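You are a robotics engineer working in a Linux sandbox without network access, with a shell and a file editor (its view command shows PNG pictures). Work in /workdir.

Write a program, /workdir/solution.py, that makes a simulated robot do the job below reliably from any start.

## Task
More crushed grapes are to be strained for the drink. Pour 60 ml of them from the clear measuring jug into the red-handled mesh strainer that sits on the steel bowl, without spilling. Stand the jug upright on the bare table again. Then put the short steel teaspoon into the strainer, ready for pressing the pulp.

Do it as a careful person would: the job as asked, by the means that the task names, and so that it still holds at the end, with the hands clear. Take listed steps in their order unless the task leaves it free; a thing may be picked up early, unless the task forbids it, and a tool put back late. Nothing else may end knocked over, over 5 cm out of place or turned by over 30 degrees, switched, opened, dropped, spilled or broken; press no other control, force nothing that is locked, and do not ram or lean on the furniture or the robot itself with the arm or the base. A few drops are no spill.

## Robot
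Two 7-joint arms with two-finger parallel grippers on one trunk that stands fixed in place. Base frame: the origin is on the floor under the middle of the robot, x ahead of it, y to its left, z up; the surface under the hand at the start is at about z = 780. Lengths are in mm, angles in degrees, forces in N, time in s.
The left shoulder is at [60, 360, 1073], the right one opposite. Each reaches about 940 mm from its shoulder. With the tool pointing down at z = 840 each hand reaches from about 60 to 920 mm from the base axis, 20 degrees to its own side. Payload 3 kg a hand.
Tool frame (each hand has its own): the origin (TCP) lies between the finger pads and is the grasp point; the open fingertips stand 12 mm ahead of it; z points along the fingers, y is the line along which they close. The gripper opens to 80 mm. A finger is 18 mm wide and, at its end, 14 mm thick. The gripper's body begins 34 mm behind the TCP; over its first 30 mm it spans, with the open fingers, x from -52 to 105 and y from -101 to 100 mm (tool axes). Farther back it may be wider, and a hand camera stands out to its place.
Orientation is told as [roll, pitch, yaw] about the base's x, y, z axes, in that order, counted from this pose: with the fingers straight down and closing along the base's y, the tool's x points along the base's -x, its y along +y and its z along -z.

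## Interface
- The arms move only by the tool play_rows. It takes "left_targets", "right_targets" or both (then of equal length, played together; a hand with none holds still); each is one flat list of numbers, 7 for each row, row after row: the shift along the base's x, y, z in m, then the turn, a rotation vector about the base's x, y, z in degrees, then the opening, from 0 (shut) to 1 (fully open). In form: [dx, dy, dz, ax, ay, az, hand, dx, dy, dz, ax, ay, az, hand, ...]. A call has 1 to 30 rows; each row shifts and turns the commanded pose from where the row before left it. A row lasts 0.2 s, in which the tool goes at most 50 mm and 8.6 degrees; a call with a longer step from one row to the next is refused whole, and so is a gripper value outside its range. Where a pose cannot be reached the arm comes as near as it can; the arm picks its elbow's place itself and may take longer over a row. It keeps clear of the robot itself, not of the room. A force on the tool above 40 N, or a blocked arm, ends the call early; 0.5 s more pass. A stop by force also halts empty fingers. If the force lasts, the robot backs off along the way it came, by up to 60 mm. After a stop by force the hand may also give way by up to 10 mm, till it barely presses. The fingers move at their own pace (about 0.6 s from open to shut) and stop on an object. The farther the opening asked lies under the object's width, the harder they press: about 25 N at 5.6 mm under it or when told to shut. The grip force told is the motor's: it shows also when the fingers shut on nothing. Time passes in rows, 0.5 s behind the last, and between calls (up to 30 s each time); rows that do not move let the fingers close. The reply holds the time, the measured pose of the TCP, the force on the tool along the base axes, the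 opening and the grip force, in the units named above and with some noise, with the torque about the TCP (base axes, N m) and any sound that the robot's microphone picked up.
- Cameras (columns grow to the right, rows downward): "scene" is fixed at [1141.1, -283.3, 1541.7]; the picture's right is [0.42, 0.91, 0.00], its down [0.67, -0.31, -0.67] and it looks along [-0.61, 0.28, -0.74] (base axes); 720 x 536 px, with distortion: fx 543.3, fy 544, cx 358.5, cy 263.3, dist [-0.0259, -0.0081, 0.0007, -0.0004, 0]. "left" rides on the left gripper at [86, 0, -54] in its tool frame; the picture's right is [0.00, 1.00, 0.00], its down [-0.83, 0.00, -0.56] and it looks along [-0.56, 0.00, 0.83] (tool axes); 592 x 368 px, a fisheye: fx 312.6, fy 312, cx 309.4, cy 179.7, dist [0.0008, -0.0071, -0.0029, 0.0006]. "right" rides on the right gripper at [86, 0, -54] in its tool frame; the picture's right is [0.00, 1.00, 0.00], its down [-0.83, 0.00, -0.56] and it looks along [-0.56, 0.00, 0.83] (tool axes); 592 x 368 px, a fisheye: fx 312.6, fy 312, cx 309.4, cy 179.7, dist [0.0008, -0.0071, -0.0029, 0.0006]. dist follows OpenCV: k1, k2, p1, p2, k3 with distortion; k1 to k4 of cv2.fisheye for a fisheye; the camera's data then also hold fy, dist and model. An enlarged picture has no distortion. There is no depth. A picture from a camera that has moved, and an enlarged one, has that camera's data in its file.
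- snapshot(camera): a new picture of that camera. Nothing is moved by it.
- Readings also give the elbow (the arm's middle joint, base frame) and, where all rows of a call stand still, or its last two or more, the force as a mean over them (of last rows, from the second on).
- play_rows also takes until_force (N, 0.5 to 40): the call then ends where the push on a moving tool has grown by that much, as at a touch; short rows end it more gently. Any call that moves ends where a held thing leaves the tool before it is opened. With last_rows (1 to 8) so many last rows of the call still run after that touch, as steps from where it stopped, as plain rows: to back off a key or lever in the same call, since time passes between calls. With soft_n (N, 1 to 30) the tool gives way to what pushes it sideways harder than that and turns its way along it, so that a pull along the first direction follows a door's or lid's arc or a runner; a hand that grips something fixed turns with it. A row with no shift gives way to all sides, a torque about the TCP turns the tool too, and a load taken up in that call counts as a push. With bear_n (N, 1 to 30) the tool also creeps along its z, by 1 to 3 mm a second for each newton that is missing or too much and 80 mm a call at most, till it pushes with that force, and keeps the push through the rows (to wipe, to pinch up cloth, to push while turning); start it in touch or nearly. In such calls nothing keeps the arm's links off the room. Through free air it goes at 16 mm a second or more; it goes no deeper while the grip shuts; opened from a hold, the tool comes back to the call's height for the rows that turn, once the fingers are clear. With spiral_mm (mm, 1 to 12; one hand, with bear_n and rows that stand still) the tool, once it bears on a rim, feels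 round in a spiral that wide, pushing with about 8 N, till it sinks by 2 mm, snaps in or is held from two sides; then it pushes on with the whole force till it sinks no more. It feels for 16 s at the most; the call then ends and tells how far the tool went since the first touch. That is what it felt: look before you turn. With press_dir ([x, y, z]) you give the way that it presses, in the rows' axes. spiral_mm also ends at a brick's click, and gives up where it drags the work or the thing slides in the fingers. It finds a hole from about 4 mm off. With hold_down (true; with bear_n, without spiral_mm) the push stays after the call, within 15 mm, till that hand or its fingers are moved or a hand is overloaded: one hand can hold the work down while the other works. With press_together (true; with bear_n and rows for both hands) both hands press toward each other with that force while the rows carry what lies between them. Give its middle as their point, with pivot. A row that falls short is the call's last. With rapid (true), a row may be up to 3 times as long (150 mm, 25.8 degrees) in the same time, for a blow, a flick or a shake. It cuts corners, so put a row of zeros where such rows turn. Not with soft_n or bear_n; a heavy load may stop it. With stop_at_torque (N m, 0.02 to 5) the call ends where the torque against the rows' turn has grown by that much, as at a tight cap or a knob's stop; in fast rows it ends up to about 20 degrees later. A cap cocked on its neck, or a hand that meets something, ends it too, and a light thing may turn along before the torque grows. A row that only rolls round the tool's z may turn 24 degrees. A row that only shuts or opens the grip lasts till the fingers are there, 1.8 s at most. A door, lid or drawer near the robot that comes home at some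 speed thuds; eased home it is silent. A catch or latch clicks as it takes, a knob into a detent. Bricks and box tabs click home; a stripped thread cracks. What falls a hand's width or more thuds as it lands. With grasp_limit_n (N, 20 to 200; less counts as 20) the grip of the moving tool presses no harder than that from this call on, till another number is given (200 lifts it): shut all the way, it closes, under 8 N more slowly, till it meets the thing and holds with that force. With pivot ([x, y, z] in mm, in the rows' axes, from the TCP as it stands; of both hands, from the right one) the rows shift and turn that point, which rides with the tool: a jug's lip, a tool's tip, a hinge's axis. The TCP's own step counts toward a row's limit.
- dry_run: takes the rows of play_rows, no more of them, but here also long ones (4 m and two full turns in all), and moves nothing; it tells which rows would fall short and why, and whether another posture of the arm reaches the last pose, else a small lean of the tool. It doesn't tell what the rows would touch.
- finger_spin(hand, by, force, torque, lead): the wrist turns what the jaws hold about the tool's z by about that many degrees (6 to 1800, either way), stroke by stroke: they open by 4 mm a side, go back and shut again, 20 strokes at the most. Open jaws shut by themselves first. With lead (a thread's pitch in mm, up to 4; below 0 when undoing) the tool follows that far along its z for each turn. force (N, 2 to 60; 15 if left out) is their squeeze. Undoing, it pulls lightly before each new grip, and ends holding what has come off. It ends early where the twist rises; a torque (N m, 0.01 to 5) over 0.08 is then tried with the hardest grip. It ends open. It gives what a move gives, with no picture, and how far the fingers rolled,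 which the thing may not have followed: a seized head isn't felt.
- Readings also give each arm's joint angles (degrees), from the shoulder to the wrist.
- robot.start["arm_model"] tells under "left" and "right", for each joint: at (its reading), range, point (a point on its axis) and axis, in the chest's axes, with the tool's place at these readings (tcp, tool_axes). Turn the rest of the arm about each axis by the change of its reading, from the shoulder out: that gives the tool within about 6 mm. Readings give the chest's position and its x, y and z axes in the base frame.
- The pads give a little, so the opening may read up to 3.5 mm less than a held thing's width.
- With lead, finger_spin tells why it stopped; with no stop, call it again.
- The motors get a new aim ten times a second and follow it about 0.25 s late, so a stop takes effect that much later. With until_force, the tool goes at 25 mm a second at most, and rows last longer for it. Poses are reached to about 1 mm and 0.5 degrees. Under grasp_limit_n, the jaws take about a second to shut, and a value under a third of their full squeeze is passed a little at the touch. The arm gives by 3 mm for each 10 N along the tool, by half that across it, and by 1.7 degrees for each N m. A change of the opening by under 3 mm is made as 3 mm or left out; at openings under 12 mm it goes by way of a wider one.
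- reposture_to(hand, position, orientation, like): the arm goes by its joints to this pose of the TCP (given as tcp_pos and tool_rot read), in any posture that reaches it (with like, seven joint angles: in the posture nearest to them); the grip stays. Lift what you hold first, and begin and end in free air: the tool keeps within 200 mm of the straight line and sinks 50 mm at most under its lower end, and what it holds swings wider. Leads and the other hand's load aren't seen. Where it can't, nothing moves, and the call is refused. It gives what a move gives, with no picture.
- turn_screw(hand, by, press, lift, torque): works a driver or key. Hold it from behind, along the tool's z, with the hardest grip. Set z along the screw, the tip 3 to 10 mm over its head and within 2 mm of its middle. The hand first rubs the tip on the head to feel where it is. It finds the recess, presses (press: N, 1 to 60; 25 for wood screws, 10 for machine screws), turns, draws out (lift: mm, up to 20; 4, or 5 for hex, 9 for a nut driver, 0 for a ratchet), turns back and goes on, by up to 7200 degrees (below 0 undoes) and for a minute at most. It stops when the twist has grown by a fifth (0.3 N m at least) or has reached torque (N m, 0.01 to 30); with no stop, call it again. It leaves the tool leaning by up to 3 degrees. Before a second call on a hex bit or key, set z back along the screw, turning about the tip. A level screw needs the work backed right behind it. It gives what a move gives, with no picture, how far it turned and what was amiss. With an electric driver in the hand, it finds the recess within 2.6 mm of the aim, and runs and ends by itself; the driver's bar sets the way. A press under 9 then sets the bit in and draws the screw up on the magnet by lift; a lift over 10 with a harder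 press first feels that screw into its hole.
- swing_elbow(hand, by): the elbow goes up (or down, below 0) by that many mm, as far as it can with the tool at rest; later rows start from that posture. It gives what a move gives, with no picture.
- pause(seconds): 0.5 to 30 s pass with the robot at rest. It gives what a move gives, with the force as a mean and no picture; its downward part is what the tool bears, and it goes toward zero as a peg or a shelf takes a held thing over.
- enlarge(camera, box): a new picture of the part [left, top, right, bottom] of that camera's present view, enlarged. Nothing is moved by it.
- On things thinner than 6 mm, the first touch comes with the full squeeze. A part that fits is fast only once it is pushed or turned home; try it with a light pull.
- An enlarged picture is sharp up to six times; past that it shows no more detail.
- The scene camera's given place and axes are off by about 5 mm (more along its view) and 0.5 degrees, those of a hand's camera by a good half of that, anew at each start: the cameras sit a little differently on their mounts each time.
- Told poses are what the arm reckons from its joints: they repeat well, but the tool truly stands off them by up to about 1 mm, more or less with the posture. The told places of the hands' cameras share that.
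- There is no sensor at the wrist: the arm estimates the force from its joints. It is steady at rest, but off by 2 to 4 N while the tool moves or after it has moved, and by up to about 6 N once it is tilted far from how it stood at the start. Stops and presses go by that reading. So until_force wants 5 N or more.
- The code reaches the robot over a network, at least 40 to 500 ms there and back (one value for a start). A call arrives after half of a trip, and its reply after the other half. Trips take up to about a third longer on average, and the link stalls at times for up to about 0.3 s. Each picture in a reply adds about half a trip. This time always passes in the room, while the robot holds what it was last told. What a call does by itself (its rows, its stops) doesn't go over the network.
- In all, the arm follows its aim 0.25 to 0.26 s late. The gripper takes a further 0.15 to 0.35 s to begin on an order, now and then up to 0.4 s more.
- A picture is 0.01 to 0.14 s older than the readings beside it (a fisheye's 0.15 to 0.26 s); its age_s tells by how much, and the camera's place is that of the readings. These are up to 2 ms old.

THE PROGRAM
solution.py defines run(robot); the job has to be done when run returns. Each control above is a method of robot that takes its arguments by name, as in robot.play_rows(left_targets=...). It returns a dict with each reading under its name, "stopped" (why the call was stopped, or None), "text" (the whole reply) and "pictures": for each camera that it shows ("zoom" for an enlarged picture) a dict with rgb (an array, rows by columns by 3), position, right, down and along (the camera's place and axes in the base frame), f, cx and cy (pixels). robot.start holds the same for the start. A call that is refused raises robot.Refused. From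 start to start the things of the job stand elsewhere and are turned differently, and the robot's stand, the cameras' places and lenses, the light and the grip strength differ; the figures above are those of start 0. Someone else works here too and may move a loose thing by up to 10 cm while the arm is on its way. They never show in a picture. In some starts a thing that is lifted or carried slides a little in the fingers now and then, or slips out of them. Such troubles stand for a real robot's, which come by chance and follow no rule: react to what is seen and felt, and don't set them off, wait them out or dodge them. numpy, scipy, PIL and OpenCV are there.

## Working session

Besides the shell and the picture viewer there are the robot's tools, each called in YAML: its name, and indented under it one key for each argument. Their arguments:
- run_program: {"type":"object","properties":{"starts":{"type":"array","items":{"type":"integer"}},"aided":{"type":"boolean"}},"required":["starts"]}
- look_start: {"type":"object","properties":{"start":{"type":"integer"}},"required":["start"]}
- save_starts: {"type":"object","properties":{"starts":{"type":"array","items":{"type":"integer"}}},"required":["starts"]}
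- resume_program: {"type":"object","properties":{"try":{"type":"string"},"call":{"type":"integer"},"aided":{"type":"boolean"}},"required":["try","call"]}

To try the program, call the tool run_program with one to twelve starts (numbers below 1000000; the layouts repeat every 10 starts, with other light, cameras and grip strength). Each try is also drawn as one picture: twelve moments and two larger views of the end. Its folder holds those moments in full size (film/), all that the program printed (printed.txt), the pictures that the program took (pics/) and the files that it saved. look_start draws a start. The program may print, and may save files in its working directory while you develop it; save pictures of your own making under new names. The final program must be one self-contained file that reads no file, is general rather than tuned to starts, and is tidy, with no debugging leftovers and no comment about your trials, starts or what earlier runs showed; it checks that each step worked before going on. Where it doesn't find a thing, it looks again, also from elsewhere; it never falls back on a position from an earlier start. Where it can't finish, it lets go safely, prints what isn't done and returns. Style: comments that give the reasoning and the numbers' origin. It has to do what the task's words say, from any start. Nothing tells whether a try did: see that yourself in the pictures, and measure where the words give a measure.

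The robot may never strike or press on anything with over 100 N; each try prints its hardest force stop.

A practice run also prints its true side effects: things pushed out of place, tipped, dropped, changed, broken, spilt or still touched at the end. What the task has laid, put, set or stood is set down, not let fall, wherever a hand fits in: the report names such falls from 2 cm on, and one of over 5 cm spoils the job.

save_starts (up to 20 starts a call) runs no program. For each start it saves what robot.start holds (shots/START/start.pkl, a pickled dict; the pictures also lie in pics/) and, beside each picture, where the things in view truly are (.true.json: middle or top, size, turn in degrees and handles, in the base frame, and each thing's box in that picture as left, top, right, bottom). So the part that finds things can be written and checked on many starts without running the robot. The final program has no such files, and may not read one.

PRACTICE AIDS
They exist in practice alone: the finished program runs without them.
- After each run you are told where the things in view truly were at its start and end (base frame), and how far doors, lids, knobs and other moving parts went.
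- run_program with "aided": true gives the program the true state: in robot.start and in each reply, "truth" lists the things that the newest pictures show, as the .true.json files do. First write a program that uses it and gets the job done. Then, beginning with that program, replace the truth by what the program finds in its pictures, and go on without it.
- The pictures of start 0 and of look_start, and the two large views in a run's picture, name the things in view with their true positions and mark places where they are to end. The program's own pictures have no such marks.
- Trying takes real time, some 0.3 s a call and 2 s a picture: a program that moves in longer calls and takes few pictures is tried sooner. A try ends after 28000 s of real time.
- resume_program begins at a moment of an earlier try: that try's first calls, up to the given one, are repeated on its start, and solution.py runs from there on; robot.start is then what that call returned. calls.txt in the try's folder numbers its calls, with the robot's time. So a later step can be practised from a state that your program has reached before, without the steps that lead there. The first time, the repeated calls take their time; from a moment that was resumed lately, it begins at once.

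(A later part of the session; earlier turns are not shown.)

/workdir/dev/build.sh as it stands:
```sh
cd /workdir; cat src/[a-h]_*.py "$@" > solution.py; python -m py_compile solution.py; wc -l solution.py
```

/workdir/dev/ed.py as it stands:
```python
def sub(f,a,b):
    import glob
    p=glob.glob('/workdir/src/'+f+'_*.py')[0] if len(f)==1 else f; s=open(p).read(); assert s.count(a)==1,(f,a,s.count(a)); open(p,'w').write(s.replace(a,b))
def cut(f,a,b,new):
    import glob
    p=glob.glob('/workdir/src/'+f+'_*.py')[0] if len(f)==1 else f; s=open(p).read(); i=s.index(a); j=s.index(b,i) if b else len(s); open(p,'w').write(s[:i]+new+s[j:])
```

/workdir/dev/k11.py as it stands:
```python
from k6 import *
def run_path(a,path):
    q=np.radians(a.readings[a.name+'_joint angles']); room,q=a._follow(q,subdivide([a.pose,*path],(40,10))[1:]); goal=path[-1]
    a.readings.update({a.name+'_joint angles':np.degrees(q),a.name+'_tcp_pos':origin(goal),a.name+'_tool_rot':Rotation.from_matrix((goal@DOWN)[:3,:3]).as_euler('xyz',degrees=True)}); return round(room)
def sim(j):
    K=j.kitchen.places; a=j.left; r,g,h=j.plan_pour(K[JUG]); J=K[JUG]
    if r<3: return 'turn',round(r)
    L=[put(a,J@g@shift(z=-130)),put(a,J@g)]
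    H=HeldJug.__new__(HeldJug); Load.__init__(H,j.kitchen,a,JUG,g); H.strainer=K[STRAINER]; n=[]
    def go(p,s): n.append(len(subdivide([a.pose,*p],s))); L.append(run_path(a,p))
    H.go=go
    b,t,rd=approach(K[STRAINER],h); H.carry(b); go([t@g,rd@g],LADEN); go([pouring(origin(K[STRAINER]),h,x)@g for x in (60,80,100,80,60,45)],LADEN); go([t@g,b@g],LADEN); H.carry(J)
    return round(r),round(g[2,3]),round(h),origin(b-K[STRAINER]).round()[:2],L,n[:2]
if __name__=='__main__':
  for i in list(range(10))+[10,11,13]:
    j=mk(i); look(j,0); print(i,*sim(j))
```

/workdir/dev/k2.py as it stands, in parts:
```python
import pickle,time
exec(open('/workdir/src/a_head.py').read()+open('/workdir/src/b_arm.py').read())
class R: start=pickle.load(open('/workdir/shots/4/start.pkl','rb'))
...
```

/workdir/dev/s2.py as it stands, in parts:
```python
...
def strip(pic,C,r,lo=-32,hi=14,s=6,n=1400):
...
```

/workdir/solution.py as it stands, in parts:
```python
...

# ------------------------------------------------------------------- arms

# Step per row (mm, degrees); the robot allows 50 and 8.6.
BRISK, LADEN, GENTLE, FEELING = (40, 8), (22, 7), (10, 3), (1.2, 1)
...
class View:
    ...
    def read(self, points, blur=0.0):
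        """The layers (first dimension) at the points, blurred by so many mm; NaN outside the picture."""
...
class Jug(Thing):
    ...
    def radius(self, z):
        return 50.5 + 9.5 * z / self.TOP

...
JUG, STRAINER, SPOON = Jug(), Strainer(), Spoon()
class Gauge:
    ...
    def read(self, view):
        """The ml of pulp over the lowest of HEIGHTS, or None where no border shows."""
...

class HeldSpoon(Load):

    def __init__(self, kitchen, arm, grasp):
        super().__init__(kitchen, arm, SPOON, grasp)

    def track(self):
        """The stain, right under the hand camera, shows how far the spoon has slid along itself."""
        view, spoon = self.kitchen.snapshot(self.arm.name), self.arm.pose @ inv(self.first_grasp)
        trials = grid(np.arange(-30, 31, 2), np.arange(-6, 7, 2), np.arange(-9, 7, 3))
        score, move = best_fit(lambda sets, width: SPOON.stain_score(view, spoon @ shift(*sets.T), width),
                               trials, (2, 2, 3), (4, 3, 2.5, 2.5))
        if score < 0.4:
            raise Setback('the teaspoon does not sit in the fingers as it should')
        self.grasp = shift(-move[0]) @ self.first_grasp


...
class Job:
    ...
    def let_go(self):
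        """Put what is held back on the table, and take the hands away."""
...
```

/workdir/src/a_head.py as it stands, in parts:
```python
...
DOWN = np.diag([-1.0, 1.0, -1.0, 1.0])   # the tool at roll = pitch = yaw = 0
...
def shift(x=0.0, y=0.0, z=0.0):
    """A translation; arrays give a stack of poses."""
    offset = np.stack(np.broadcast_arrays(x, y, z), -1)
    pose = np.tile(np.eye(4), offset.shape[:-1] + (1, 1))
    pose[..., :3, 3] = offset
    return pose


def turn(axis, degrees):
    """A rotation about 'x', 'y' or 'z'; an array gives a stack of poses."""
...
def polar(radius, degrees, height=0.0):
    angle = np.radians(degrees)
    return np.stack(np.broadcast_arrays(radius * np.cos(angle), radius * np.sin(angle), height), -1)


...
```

```bash
cd /workdir && bash dev/build.sh && awk 'length>120 {print FILENAME": "FNR": "length": "$0}' solution.py; python -m pyflakes solution.py 2>&1 | head; python -m pycodestyle --max-line-length=120 solution.py 2>&1 | head -20; sed -n '/^class Job/,/def dose/p' solution.py
```

```text
1147 solution.py
solution.py: 589: 122:         pixels = lens.pixels(centre + polar(radius, np.arange(0, 360, 30)) @ [right, np.cross(right, along), along], pose)
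solution.py: 688: 121:     return turn('z', angle) @ shift(JUG.radius(z) - 1.4, 0, z) @ turn('y', 3.6) @ turn('z', 90) @ DOWN @ turn('y', -lean)
solution.py: 699: 124:     return shift(*centre) @ turn('z', heading + 180) @ shift(6, 0, max(32, 22 - foot)) @ turn('y', -tilt) @ shift(*-JUG.LIP)
python3.13: No module named pyflakes
python3.13: No module named pycodestyle
class Job:

    def __init__(self, robot):
        self.readings = dict(robot.start)
        self.arms = self.left, self.right = [Arm(robot, name, self.readings) for name in ('left', 'right')]
        self.kitchen = Kitchen(robot, self.arms)
        self.load = None
        self.jug_home = None      # where the jug stood, while it is away from there
        self.jug_lifts = 0
        self.spoon_lifted = False
        self.first_level = None   # ml in the strainer before the pour
        self.poured = 0.0

    def other(self, arm):
        return self.right if arm is self.left else self.left

    def nearer_first(self, point):
        return sorted(self.arms, key=lambda arm: norm(arm.shoulder - point))

    def release(self):
        """Open the fingers around what rests already, and draw them straight up."""
        arm = self.load.arm
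        arm.grip(PINCH_OPENING)
        self.load = None
        arm.rise()

    def let_go(self):
        """Put what is held back on the table, and take the hands away."""
        if self.load and self.load.held and self.load.thing is JUG:
            self.return_jug()
        elif self.load and self.load.held:
            self.return_spoon()
        elif self.load:
            self.kitchen.lose(self.load.thing, self.load.pose)
            self.release()
        self.step_back()

    def step_back(self):
        """Take both hands up and out to their sides, the lower one first."""
        for arm in sorted(self.arms, key=lambda arm: arm.pose[2, 3]):
            arm.stand_by(np.array([700, 0, TABLE]))

    # -- the jug

    def plan_pour(self, jug):
        """The room to the joint limits, the grasp and the heading of the best way to pour.

        The left hand pinches the wall next to the handle: there the scale faces its camera, and the tilted
        jug hangs from it with the mouth free. Its wrist tilts the jug best about square to the arm.
        """
        strainer, ways = self.kitchen.find(STRAINER), []
        centre = origin(strainer)
        for lean in (12, 22):
            grasp = jug_grasp(-33.75, lean)
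            room, heading = max((self.left.plan([pouring(centre, h, tilt) @ grasp for tilt in (45, 75, 105)])[0], h)
                                for h in bearing(centre - self.left.shoulder) + np.array([100, 110]))
            reach = self.left.plan([jug @ grasp @ shift(z=-HOVER), jug @ grasp,
                                    approach(strainer, heading)[0] @ grasp])[0]
            ways.append((min(reach, room, 8), grasp, heading))
        return max(ways, key=lambda way: way[0])

    def take_jug(self, arm, grasp):
        self.other(arm).stand_by(origin(self.kitchen.find(STRAINER)))
        arm.opening = PINCH_OPENING
        jug = self.kitchen.find(JUG)
        for distance, speed in ((HOVER, BRISK), (60, LADEN)):   # at 60 the fingertips are just over the rim
            arm.move(jug @ grasp @ shift(z=-distance), speed=speed)
            jug = self.kitchen.confirm(JUG, [arm.name])
        stopped = arm.play([jug @ grasp], (5, 1), until_force=8)
        if stopped and norm(difference(arm.pose, jug @ grasp)[0]) > 5:
            raise Setback('the fingers met something on their way around the wall of the jug')
        grasp = inv(jug) @ arm.pose
        arm.grip(0)
        self.load = HeldJug(self.kitchen, arm, grasp)
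        if not 1 < arm.width < 8:
            self.release()
            raise Setback('the fingers did not close on the wall of the jug')

    def turn_jug(self):
        """Turn the jug where it stands, by another part of its wall, till the pouring grasp is within reach."""
        jug = self.kitchen.find(JUG)
        for yaw in (40, -40, 80, -80, 120, -120, 160, -160):
            if self.plan_pour(jug @ turn('z', yaw))[0] < 8:
                continue
            swing = turn('z', np.linspace(0, yaw, abs(yaw) // 10 + 1))
            for arm, angle in itertools.product(self.arms, (-78.75, 33.75, 78.75, -123.75, 123.75)):
                grasp = jug_grasp(angle, 12)
                if arm.plan([jug @ grasp @ shift(z=-HOVER), *jug @ swing @ grasp])[0] >= 8:
                    self.take_jug(arm, grasp)
                    poses = self.kitchen.find(JUG) @ swing
                    self.load.go([*shift(z=3) @ poses, poses[-1]] @ self.load.grasp, GENTLE)
                    self.kitchen.places[JUG] = poses[-1]
                    return self.release()
        raise Impasse('the jug is out of reach')

    def return_jug(self):
        """Stand the jug on bare wood at or near its old place; or at once, if the grip would not last the way."""
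        jug, helper = self.load, self.other(self.load.arm)
        place = home = self.kitchen.find(JUG) if self.jug_home is None else self.jug_home
        helper.stand_by(origin(home))
        if norm(origin(jug.pose - home)[:2]) > 60:   # else it hangs over its place, which is thus free
            places = self.kitchen.bare_places(home, [helper.name, 'scene'])[:30]
            place = next((pose for pose in places if jug.arm.plan([pose @ jug.grasp])[0] >= 0), home)
            jug.leave_strainer()
            if jug.track() > 30:
                jug.set_down(shift(*origin(jug.pose)[:2], TABLE) @ turn('z', bearing(jug.pose[:3, 0])))
                return self.release()
            jug.carry(place)
        jug.set_down(place)
        self.jug_home = None
        self.release()

    def pour(self):
        kitchen = self.kitchen
        room, grasp, heading = self.plan_pour(kitchen.find(JUG))
        if room < 3:
            self.turn_jug()
            room, grasp, heading = self.plan_pour(kitchen.find(JUG))
        self.take_jug(self.left, grasp)
        jug, strainer = self.load, kitchen.confirm(STRAINER, ['right', 'scene'], trust=0.3)
        centre, (beside, tilted, ready) = origin(strainer), approach(strainer, heading)
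        if self.jug_home is None:
            self.jug_home = kitchen.find(JUG)
        self.jug_lifts += 1
        jug.carry(beside)
        jug.check(15 if self.jug_lifts <= 2 else 24)   # so far a fresh grip costs little
        jug.near_strainer(beside, tilted, ready)
        jug.check()
        jug.go([pouring(centre, heading, tilt) @ jug.grasp for tilt in (50, 55, 60)], GENTLE)
        # From low down and 45 degrees to the side, the right camera sees past the jug to the strainer's far wall.
        self.right.move(viewpoint(centre, 380, heading - 45, 32))
        self.dose(origin(kitchen.confirm(STRAINER, ['right'], trust=0.5)), heading, 60)

    def dose(self, centre, heading, tilt):
```

```bash
cd /workdir/dev && python - <<'EOF'
from ed import *
import glob
sub('f','''        pixels = lens.pixels(centre + polar(radius, np.arange(0, 360, 30)) @ [right, np.cross(right, along), along], pose)
''','''        outline = centre + polar(radius, np.arange(0, 360, 30)) @ [right, np.cross(right, along), along]
        pixels = lens.pixels(outline, pose)
''')
sub('g','''    return turn('z', angle) @ shift(JUG.radius(z) - 1.4, 0, z) @ turn('y', 3.6) @ turn('z', 90) @ DOWN @ turn('y', -lean)
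''','''    wall = turn('z', angle) @ shift(JUG.radius(z) - 1.4, 0, z) @ turn('y', 3.6)
    return wall @ turn('z', 90) @ DOWN @ turn('y', -lean)
''')
sub('g','''    return shift(*centre) @ turn('z', heading + 180) @ shift(6, 0, max(32, 22 - foot)) @ turn('y', -tilt) @ shift(*-JUG.LIP)
''','''    lip = shift(*centre) @ turn('z', heading + 180) @ shift(6, 0, max(32, 22 - foot))
    return lip @ turn('y', -tilt) @ shift(*-JUG.LIP)
''')
sub('g','''class Job:

''','''class Job:
    """The three steps. Each checks its own work and can be begun again after a Setback and let_go."""

''')
sub('g','''class HeldSpoon(Load):

''','''class HeldSpoon(Load):
    """The spoon, whose stain lies right under the hand camera."""

''')
sub('g','''"""The stain, right under the hand camera, shows how far the spoon has slid along itself."""''','''"""Bring the grasp up to date: the stain shows how far the spoon has slid along itself."""''')
for k,p in enumerate(sorted(glob.glob('/workdir/src/[a-h]_*.py'))):
    s=open(p).read().strip('\n'); open(p,'w').write(('\n\n' if k else '')+s+'\n')
cut('a','\n\n# ------------------------------------------------------------------- arms',None,'') if '- arms' in open('/workdir/src/a_head.py').read() else None
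EOF
cd .. && bash dev/build.sh && python - <<'EOF'
import re,ast,collections
s=open('solution.py').read()
print([s[:m.start()].count('\n') for m in re.finditer(r'\n\n\n\n',s)], [s[:m.start()].count('\n') for m in re.finditer(r'[^\n-]\n\n(def|class) ',s)])
t=ast.parse(s); names=set()
for n in ast.walk(t):
    if isinstance(n,(ast.FunctionDef,ast.ClassDef)): names.add(n.name)
    if isinstance(n,ast.Name): names.add(n.id)
    if isinstance(n,ast.Attribute) and isinstance(n.ctx,ast.Store): names.add(n.attr)
print([n for n in names if len(re.findall(r'\b'+n+r'\b',s))<2])
print([l for l in s.split('\n') if l.startswith('# ---')])
EOF
sed -n '/^# -* grasps/,/^class Job/p' solution.py | head -75
```

```text
1153 solution.py
[] [29, 349, 557, 840]
['enumerate', 'dict']
['# ------------------------------------------------------------------ poses', '# ------------------------------------------------------------------- arms', '# --------------------------------------------------------------- pictures', '# ----------------------------------------------------------------- things', '# ---------------------------------------------------------------- looking', '# ----------------------------------------------------------------- grasps', '# ---------------------------------------------------------------- the job']
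# ----------------------------------------------------------------- grasps
# A grasp is the tool's pose in the frame of the thing.

PINCH_OPENING = 30.0   # leaves 12 mm a side around the jug's wall or the spoon's handle
HOVER = 130.0          # from this far off a grasp, the hand camera takes in the whole thing
LIFT = 45.0            # of the carried jug: clear of spoon and mat, and less than the 5 cm that a thing may fall


def jug_grasp(angle, lean):
    """A pinch of the wall (2.8 mm thick, 3.6 degrees of taper) from above, at that angle from the handle.

    It is as deep as the palm allows, which begins 34 mm behind the TCP and is 40 mm thick.
    """
    z = JUG.TOP + 1.5 - 34 * np.cos(np.radians(lean)) + 20 * np.sin(np.radians(lean))
    wall = turn('z', angle) @ shift(JUG.radius(z) - 1.4, 0, z) @ turn('y', 3.6)
    return wall @ turn('z', 90) @ DOWN @ turn('y', -lean)


def spoon_grasp(lean):
    """A pinch of the handle where it arches over the table, with the lower corner of the fingertips 1 mm up."""
    return shift(73, 0, 1) @ DOWN @ turn('y', lean) @ shift(9, 0, -12)


def pouring(centre, heading, tilt):
    """The jug's pose with its lip 6 mm short of the strainer's middle and 32 mm up, or as high as its foot needs."""
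    foot = carry(turn('y', -tilt), JUG.foot - JUG.LIP)[:, 2].min()
    lip = shift(*centre) @ turn('z', heading + 180) @ shift(6, 0, max(32, 22 - foot))
    return lip @ turn('y', -tilt) @ shift(*-JUG.LIP)


def around(strainer, jug):
    """The jug's pose, moved away from the strainer till its handle, 101 mm long, clears that at any yaw."""
    step = shift(*polar(2, bearing(origin(jug - strainer))))
    while STRAINER.fills(origin(inv(strainer) @ jug), 115):
        jug = step @ jug
    return jug


def approach(strainer, heading):
    """The jug's poses before the pour: upright beside the bowl on the robot's side, tilted there, and at the rim."""
    place = shift(*origin(strainer)[:2], TABLE + LIFT) @ shift(*polar(100, heading + 120))
    beside = around(strainer, place @ turn('z', heading + 180))
    ready = shift(z=15) @ pouring(origin(strainer), heading, 45)
    return np.array([beside, shift(*origin(beside - ready)[:2]) @ ready, ready])


def spoon_in(centre, heading):
    """The spoon with its bowl in the middle of the pulp and its handle 5 mm over the rim, pointing along heading."""
    return shift(*centre) @ turn('z', heading) @ shift(STRAINER.RADIUS, 0, 8) @ turn('y', -15) @ shift(-72, 0, -5)


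class Load:
    """A thing between the fingers."""

    def __init__(self, kitchen, arm, thing, grasp):
        self.kitchen, self.arm, self.thing = kitchen, arm, thing
        self.grasp = self.first_grasp = grasp

    @property
    def pose(self):
        return self.arm.pose @ inv(self.grasp)

    @property
    def held(self):
        return self.arm.width > 1

    def go(self, path, speed):
        self.arm.go(path, speed)
        if not self.held:
            raise Setback(f'the {self.thing.name} is not in the fingers')


class HeldJug(Load):
    """The jug, whose scale lies right before the hand camera and shows any slide in the fingers."""
```

```bash
cd /workdir && sed -i -E 's/(^|[^.a-z_])carry\(([^s]|s[^e]|se[^l])/\1transform(\2/g' src/*.py && sed -i -E 's/\baround\(strainer/clear_of(strainer/g' src/g_job.py && grep -n "carry\|transform(" src/*.py | cut -c1-150 && echo "carry=transform" >> dev/lib.py && cd dev && python - <<'EOF'
from ed import *
sub('g',"# of the carried jug: clear of spoon and mat, and less than the 5 cm that a thing may fall","# of a carried thing: clear of spoon and mat, and less than the 5 cm that it may fall")
EOF
cd .. && bash dev/build.sh && awk 'length>120 {print FNR": "$0}' solution.py; cd dev; python k11.py | head -2
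```

```text
src/a_head.py:60:def transform(pose, points):
src/b_arm.py:31:        self.points = transform(chest, np.array(model['point']))
src/f_kitchen.py:116:        corners = transform(np.array(path), np.vstack([self.HAND, transform(spoon, SPOON.SHAPE[::7])]))
src/f_kitchen.py:117:        return not any(thing.fills(transform(inv(self.places[thing]), corners), 12).any() for thing in (JUG, STRAINER))
src/g_job.py:28:    foot = transform(turn('y', -tilt), JUG.foot - JUG.LIP)[:, 2].min()
src/g_job.py:119:    def carry(self, place):
src/g_job.py:279:            jug.carry(place)
src/g_job.py:296:        jug.carry(beside)
1153 solution.py
0 8 117 85 [-175.  -83.] [40, 43, 45, 33, 20, 50, 60] [16, 17]
1 8 117 92 [-163. -101.] [28, 32, 27, 52, 44, 60, 28] [40, 17]
```

```bash
cd /workdir && ls && wc -l solution.py && python -c "import ast;ast.parse(open('solution.py').read())" && sed -n 1,420p solution.py
```

```text
__pycache__
dev
pics
runs
shots
solution.py
src
start0
1153 solution.py
"""Pour 60 ml of crushed grapes from the jug into the strainer, stand the jug
on the bare table and lay the teaspoon into the strainer.

Things are found by fitting their outlines to the pictures. One hand pours
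while the camera of the other reads the level of the pulp in the strainer.
Lengths are in mm, angles in degrees; a pose is a 4 x 4 matrix.
"""
import itertools

import cv2
import numpy as np
from numpy.linalg import inv, norm
from scipy.ndimage import gaussian_filter1d
from scipy.spatial.transform import Rotation

AMOUNT = 60.0      # ml, from the task
TABLE = 780.0      # height of the table, from the robot's description
UP = np.array([0.0, 0.0, 1.0])
DOWN = np.diag([-1.0, 1.0, -1.0, 1.0])   # the tool at roll = pitch = yaw = 0


class Setback(Exception):
    """A step did not work and is worth another try; the text tells what was seen or felt."""


class Impasse(Exception):
    """A step can't be done."""


# ------------------------------------------------------------------ poses

def shift(x=0.0, y=0.0, z=0.0):
    """A translation; arrays give a stack of poses."""
    offset = np.stack(np.broadcast_arrays(x, y, z), -1)
    pose = np.tile(np.eye(4), offset.shape[:-1] + (1, 1))
    pose[..., :3, 3] = offset
    return pose


def turn(axis, degrees):
    """A rotation about 'x', 'y' or 'z'; an array gives a stack of poses."""
    angle = np.radians(degrees)
    i, j = {'x': (1, 2), 'y': (2, 0), 'z': (0, 1)}[axis]
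    pose = np.tile(np.eye(4), np.shape(angle) + (1, 1))
    pose[..., i, i] = pose[..., j, j] = np.cos(angle)
    pose[..., j, i], pose[..., i, j] = np.sin(angle), -np.sin(angle)
    return pose


def compose(position, rotation):
    pose = shift(*position)
    pose[:3, :3] = rotation.as_matrix()
    return pose


def origin(pose):
    return pose[..., :3, 3]


def transform(pose, points):
    """Points (n, 3) of a thing's own frame, in the frame that holds the pose(s)."""
    return points @ np.swapaxes(pose[..., :3, :3], -1, -2) + pose[..., None, :3, 3]


def unit(vectors):
    return vectors / np.maximum(norm(vectors, axis=-1, keepdims=True), 1e-9)


def bearing(vector):
    return np.degrees(np.arctan2(vector[1], vector[0]))


def wrap(degrees):
    return (degrees + 180) % 360 - 180


def polar(radius, degrees, height=0.0):
    angle = np.radians(degrees)
    return np.stack(np.broadcast_arrays(radius * np.cos(angle), radius * np.sin(angle), height), -1)


def difference(a, b):
    """The shift and the rotation vector (base axes) that lead from pose a to pose b."""
    return origin(b) - origin(a), Rotation.from_matrix(b[:3, :3] @ a[:3, :3].T).as_rotvec(degrees=True)


def line(a, b, mm, degrees, yaw=0.0):
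    """Poses from a to b in even steps; on the way the tool swings by yaw about the vertical."""
    move, rest = origin(b) - origin(a), difference(a, turn('z', -yaw) @ b)[1]
    count = max(1, int(np.ceil(max(norm(move) / mm, (norm(rest) + abs(yaw)) / degrees))))
    first = Rotation.from_matrix(a[:3, :3])
    return [compose(origin(a) + t * move, Rotation.from_rotvec(t * yaw * UP, degrees=True)
                    * Rotation.from_rotvec(t * rest, degrees=True) * first)
            for t in np.arange(1, count + 1) / count]


def subdivide(path, step):
    return np.array(path[:1] + [pose for a, b in zip(path, path[1:]) for pose in line(a, b, *step)])


# ------------------------------------------------------------------- arms

# Step per row (mm, degrees); the robot allows 50 and 8.6.
BRISK, LADEN, GENTLE, FEELING = (40, 8), (22, 7), (10, 3), (1.2, 1)
CLEAR_HEIGHT = TABLE + 220   # the jug, 145 mm, is the tallest thing near the work
AMPLE_ROOM = 25    # degrees to the nearest joint limit
# The hand camera in the tool frame: it looks 34.3 degrees across the fingers.
HAND_CAMERA = shift(86, 0, -54) @ turn('y', -34.3)


def viewpoint(target, distance, heading, elevation):
    """The tool pose from which the hand camera looks down at the target along heading."""
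    return (shift(*target) @ turn('z', heading) @ turn('y', elevation - 90) @ DOWN
            @ shift(z=-distance) @ inv(HAND_CAMERA))


class Arm:
    """One arm with its gripper. Its kinematic model serves to choose between grasps and ways."""

    def __init__(self, robot, name, readings):
        self.robot, self.name, self.readings = robot, name, readings
        self.side = 1 if name == 'left' else -1
        self.opening = 80.0
        model = robot.start['arm_model'][name]
        chest = compose(robot.start['chest position'], Rotation.from_matrix(robot.start['chest axes']).inv())
        self.zero = np.radians(model['at'])
        # At the end of the last joint's range the robot swings its elbow, which yields 20 degrees more.
        self.low, self.high = np.radians(model['range'] + np.outer(np.eye(7)[6], [-20, 20])).T
        self.points = transform(chest, np.array(model['point']))
        self.axes = unit(np.array(model['axis'])) @ chest[:3, :3].T
        self.tool = chest @ compose(model['tcp'], Rotation.from_matrix(model['tool_axes']).inv())
        self.shoulder = self.points[0]

    @property
    def pose(self):
        angles = Rotation.from_euler('xyz', self.readings[self.name + '_tool_rot'], degrees=True)
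        return compose(self.readings[self.name + '_tcp_pos'], angles) @ DOWN

    @property
    def width(self):
        return self.readings[self.name + '_gripper_width']

    def _forward(self, joints):
        """The tool's pose and Jacobian; 400 mm, about a link's length, count as one radian."""
        chain, axes, points = np.eye(4), [], []
        turns = Rotation.from_rotvec(self.axes * (joints - self.zero)[:, None]).as_matrix()
        for axis, point, rotation in zip(self.axes, self.points, turns):
            axes.append(chain[:3, :3] @ axis)
            points.append(chain[:3, :3] @ point + origin(chain))
            chain[:3, :3] = chain[:3, :3] @ rotation
            chain[:3, 3] = points[-1] - chain[:3, :3] @ point
        tool = chain @ self.tool
        return tool, np.hstack([np.cross(axes, origin(tool) - points) / 400, axes]).T

    def _follow(self, joints, path):
        """Damped least squares along a path: the least room left to a joint limit, and the last posture."""
        room = 180.0
        for goal in path:
            for k in range(8):
                tool, jacobian = self._forward(joints)
                move, rotation = difference(tool, goal)
                solve = jacobian.T @ inv(jacobian @ jacobian.T + 1e-3 * np.eye(6))
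                # The spare joint backs away from the limits, as the robot's own choice of elbow does.
                ease = -0.3 * (k < 4) * ((2 * joints - self.low - self.high) / (self.high - self.low)) ** 5
                step = ease + solve @ (np.r_[move / 400, np.radians(rotation)] - jacobian @ ease)
                joints = np.clip(joints + np.clip(step, -0.3, 0.3), self.low, self.high)
            if norm(move) > 2 or norm(rotation) > 1:
                return -1.0, joints
            room = min(room, np.degrees(np.minimum(joints - self.low, self.high - joints).min()))
        return room, joints

    def plan(self, goals, start=None, joints=None):
        """The room to the joint limits on the way through the goals (below 0: out of reach), and the legs of that way.

        The wrist turns less than a full circle, so the long way round is tried where the short one is tight.
        """
        if not goals:
            return 180.0, []
        if start is None:
            start, joints = self.pose, np.radians(self.readings[self.name + '_joint angles'])
        change = goals[0][:3, :3] @ start[:3, :3].T
        short = np.degrees(np.arctan2(change[1, 0] - change[0, 1], change[0, 0] + change[1, 1]))
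        ways = []
        for yaw in (short, short - np.copysign(360, short)):
            leg = line(start, goals[0], 80, 20, yaw)
            room, after = self._follow(joints, leg)
            later_room, legs = self.plan(goals[1:], goals[0], after)
            ways.append((min(room, later_room), [leg] + legs))
            if ways[0][0] >= AMPLE_ROOM or abs(short) < 20:
                break
        return ways[-1] if ways[-1][0] > ways[0][0] + 2 else ways[0]

    def play(self, path, speed, **options):
        """Run through the poses and return why that was stopped, if it was.

        The rows start from the measured pose, which also makes up for any sag under a load.
        """
        poses = subdivide([self.pose, *path], speed)
        steps = [difference(a, b) for a, b in zip(poses, poses[1:])]
        rows = np.array([[*move / 1000, *rotation, self.opening / 80] for move, rotation in steps])
        for part in np.array_split(rows, -(-len(rows) // 30)):
            reply = self.robot.play_rows(**{self.name + '_targets': part.ravel().tolist()}, **options)
            self.readings.update(reply)
            if reply['stopped']:
                return reply['stopped']
        return None

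    def go(self, path, speed=BRISK):
        """Run through the poses, and make sure that the hand is at the last one; near a joint's limit it lags."""
        for part in (path, path[-1:], path[-1:]):
            stopped = self.play(part, speed)
            mm, degrees = map(norm, difference(self.pose, path[-1]))
            if stopped or mm > 40 or degrees > 30:
                break
            if mm < 6 and degrees < 3:
                return
        raise Setback(f'the {self.name} hand did not get to its place ({stopped or "out of reach"})')

    def move(self, *goals, speed=BRISK):
        self.go(sum(self.plan(goals)[1], []), speed)

    def rise(self):
        """Go straight up till the hand is clear of all that stands on the table, or as far as the arm reaches."""
        missing = CLEAR_HEIGHT - self.pose[2, 3]
        stopped = missing > 5 and self.play([shift(z=missing) @ self.pose], LADEN)
        if stopped:
            raise Setback(f'the {self.name} hand did not get up ({stopped})')

    def stand_by(self, target):
        """Wait high up and out to the side, out of the other arm's way, with the camera on the target."""
        self.rise()
        self.opening = 80.0
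        sight = target - (self.shoulder + [300, 130 * self.side, 150])
        self.move(viewpoint(target, norm(sight), bearing(sight), np.degrees(np.arcsin(-unit(sight)[2]))))

    def feel(self, goal):
        """Creep toward the goal; true if something was met. 6 N is just above the force reading's error."""
        return self.play([goal], FEELING, until_force=6) is not None

    def grip(self, opening):
        """Open or shut, and wait 1.4 s: the fingers take up to 0.75 s to begin and 0.6 s to travel."""
        self.opening = opening
        self.play([self.pose] * 5, GENTLE)


# --------------------------------------------------------------- pictures

# Weights on log(R, G, B). The last two rows sum to 0, so they don't change with the brightness;
# the second is about 0 on brown wood and high on anything stained by grapes.
LAYERS = np.float32([[0.33, 0.33, 0.33], [0.35, -1, 0.65], [1, -0.6, -0.4]])
GREY, PURPLE, RED = range(3)


def curve(points):
    """An outline: points with their tangents. Closed ones run anticlockwise."""
    return np.stack([points, unit(np.gradient(points, axis=0))]).astype(np.float32)


def grid(*axes):
    """All combinations of the axes' values, along the last dimension."""
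    return np.stack(np.meshgrid(*axes, indexing='ij'), -1)


class View:
    """A picture with its camera, which can be read at points in space."""

    def __init__(self, picture):
        self.picture = picture
        axes = [picture[name] for name in ('right', 'down', 'along')]
        self.camera = compose(picture['position'], Rotation.from_matrix(axes).inv())
        self.eye = origin(self.camera)
        self.size = np.array(picture['rgb'].shape[1::-1])
        # Logarithms make contrasts independent of the light; the 25 tames the grain in the dark.
        self.layers = np.log(picture['rgb'].astype(np.float32) + 25) @ LAYERS.T

    def pixels(self, points, camera=None):
        camera = np.float32(self.camera if camera is None else camera)
        x, y, z = np.moveaxis((np.float32(points) - origin(camera)) @ camera[:3, :3], -1, 0)
        lens, k = self.picture, self.picture.get('dist')
        if lens.get('model') == 'fisheye':
            radius = np.hypot(x, y) + 1e-6
            angle = np.arctan2(radius, z)
            scale = angle * np.polyval(np.float32([*k[::-1], 1]), angle * angle) / radius
            u, v = x * scale, y * scale
        else:
            u, v = x / np.maximum(z, 1), y / np.maximum(z, 1)
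            if k is not None:
                square = np.minimum(u * u + v * v, 2)   # the polynomial folds back far outside the picture
                scale = np.polyval(np.float32([k[4], k[1], k[0], 1]), square)
                u, v = (u * scale + 2 * k[2] * u * v + k[3] * (square + 2 * u * u),
                        v * scale + 2 * k[3] * u * v + k[2] * (square + 2 * v * v))
        return np.float32(np.stack([lens['cx'] + lens['f'] * u, lens['cy'] + lens.get('fy', lens['f']) * v], -1))

    def read(self, points, blur=0.0):
        """The layers (first dimension) at the points, blurred by so many mm; NaN outside the picture."""
        layers = self.layers
        if blur:
            distance = norm(points.reshape(-1, 3)[::7].mean(0) - self.eye)
            layers = cv2.GaussianBlur(layers, (0, 0), max(0.6, blur * self.picture['f'] / distance))
        pixels = self.pixels(points).reshape(-1, points.shape[-2], 2)
        values = cv2.remap(layers, pixels, None, cv2.INTER_LINEAR, borderValue=(np.nan,) * 3)
        return np.moveaxis(values.reshape(points.shape), -1, 0)

    def across(self, points, tangents):
        """Unit vectors square to a curve and to the line of sight; seen from above, they point out of an outline."""
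        return unit(np.cross(points - np.float32(self.eye), tangents))

    def probe(self, poses, outline, width):
        """The layers at width mm inside an outline, on it and as far outside it, for a stack of poses."""
        points, tangents = outline[:, None] @ np.swapaxes(np.float32(poses[:, :3, :3]), 1, 2)
        points += origin(poses)[:, None]
        side = width * self.across(points, tangents)
        return np.swapaxes(self.read(np.stack([points - side, points, points + side]), width / 2.5), 0, 1)


def share(contrast, typical):
    """About the share of an outline's points that show a contrast; a few glaring ones can't outvote the rest."""
    return np.nan_to_num(np.tanh(contrast / typical)).mean(-1)


def all_of(*scores):
    """A mean in which the weakest part counts twice, since a thing that only looks alike lacks some part."""
    return (sum(scores) + np.min(scores, 0)) / (len(scores) + 1)


def best_fit(score, trials, step, widths, rivals=1):
    """The highest score(parameter sets, width), and the parameters that give it.

    The trials are scored with the first, widest probe. The best few that are no neighbours (the rivals)
    are then refined on ever finer grids of 5 values a parameter, with ever narrower probes.
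    """
    def scores(sets, width):
        return np.concatenate([score(part, width) for part in np.array_split(sets, len(sets) // 2000 + 1)])

    trials = trials.reshape(-1, len(step))
    coarse, fits = scores(trials, widths[0]), []
    around = np.array(list(itertools.product((0, -1, 1, -2, 2), repeat=len(step)))) * step
    for _ in range(rivals):
        best = trials[coarse.argmax()]
        coarse[(abs(trials - best) / step).max(1) < 1.5] = -np.inf
        for k, width in enumerate(widths[1:], 1):
            sets = best + around * 0.6 ** k
            fine = scores(sets, width)
            best = sets[fine.argmax()]
        fits.append((fine.max(), best))
    return max(fits, key=lambda fit: fit[0])


# ----------------------------------------------------------------- things
# The sizes below are those of the utensils, measured in enlarged pictures.

def pan_shape(points, margin, radius, handle, top):
    """Which points lie within margin of a round body with a handle, 30 mm wide, along x."""
    x, y, z = np.moveaxis(points, -1, 0)
    distance = np.minimum(np.hypot(x, y) - radius, np.hypot(x - np.clip(x, 0, handle - 15), y) - 15)
    return (distance < margin) & (z < top + margin)


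class Thing:
    """A utensil. Its origin lies at a patch that grapes have coloured, and its x runs toward its handle.

    Each has a height (of the origin, at rest), a patch (radius, height over the origin), an extent
    (height over the origin and radius of a ball that holds it) and a score that is 1 for a perfect fit.
    Its pass_mark lies between what it scores and what other things in a kitchen do.
    """

    def candidates(self, views):
        """The places, likeliest first, where the views show a purple patch of the right size."""
        radius, rise = self.patch
        cell = radius / 5
        # The part of the table that the hands can reach.
        plane = grid(np.arange(200, 1000, cell), np.arange(-650, 700, cell), self.height)[:, :, 0]
        total = 0
        for view in views:
            purple = view.read(plane + rise * UP, cell)[PURPLE]
            # The second highest of eight values around the patch, as the handle may take one.
            ring = np.sort([np.roll(purple, np.rint(step[:2]).astype(int), (0, 1))
                            for step in polar(8, np.arange(0, 360, 45))], 0)[-2]
            middle = cv2.blur(np.nan_to_num(purple, nan=-1), (7, 7))
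            total = total + np.sqrt(np.fmax(middle - ring, 0))   # the root favours what several views agree on
        total = cv2.blur(total, (3, 3))
        peaks = (total == cv2.dilate(total, np.ones((15, 15)))) & (total > 0)
        return plane[peaks][np.argsort(-total[peaks])]

    def fit(self, view, near):
        """The score and pose of the best fit within 24 mm of a place, at any yaw.

        A camera's place is off by some mm, so the fit may leave the thing's height along the line of sight,
        at a small cost.
        """
        middle = near + self.extent[0] * UP
        sight = unit(middle - view.eye)

        def poses(sets):
            x, y, farther, yaw = sets.T
            return shift(x, y, self.height) @ shift(*np.multiply.outer(sight, farther)) @ turn('z', yaw)

        def score(sets, width):
            return self.score(view, poses(sets), width) - (sets[:, 2] * sight[2] / 60) ** 2

        span = np.arange(-24, 25, 3)
        depths = (-8, 0, 8) if norm(middle - view.eye) < 300 else 0   # from afar they all look the same
        trials = grid(near[0] + span, near[1] + span, depths, np.arange(0, 360, 3))
        value, best = best_fit(score, trials, (3, 3, 8, 3), (3, 2.5, 2, 2, 1.5, 1.5), rivals=10)
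        pose = poses(best)
        pose[2, 3] = self.height
        return value, pose


class Jug(Thing):
    name, height, patch, extent, pass_mark = 'jug', TABLE, (50, 15), (75, 130), 0.32
    TOP = 145.0
    LIP = np.array([-71.0, 0.0, 143.0])

    def __init__(self):
        # The spout is two tangents that leave the rim 35 degrees to either side of its tip.
        angle = np.arange(-178, 180, 4)
        flare = np.cos(np.radians(np.maximum(abs(angle) - 145, 0)))
        self.rim = curve(polar(np.minimum(59 / flare, 70.3), angle, self.TOP))
        self.foot = polar(self.radius(0), np.arange(0, 360, 15))
```

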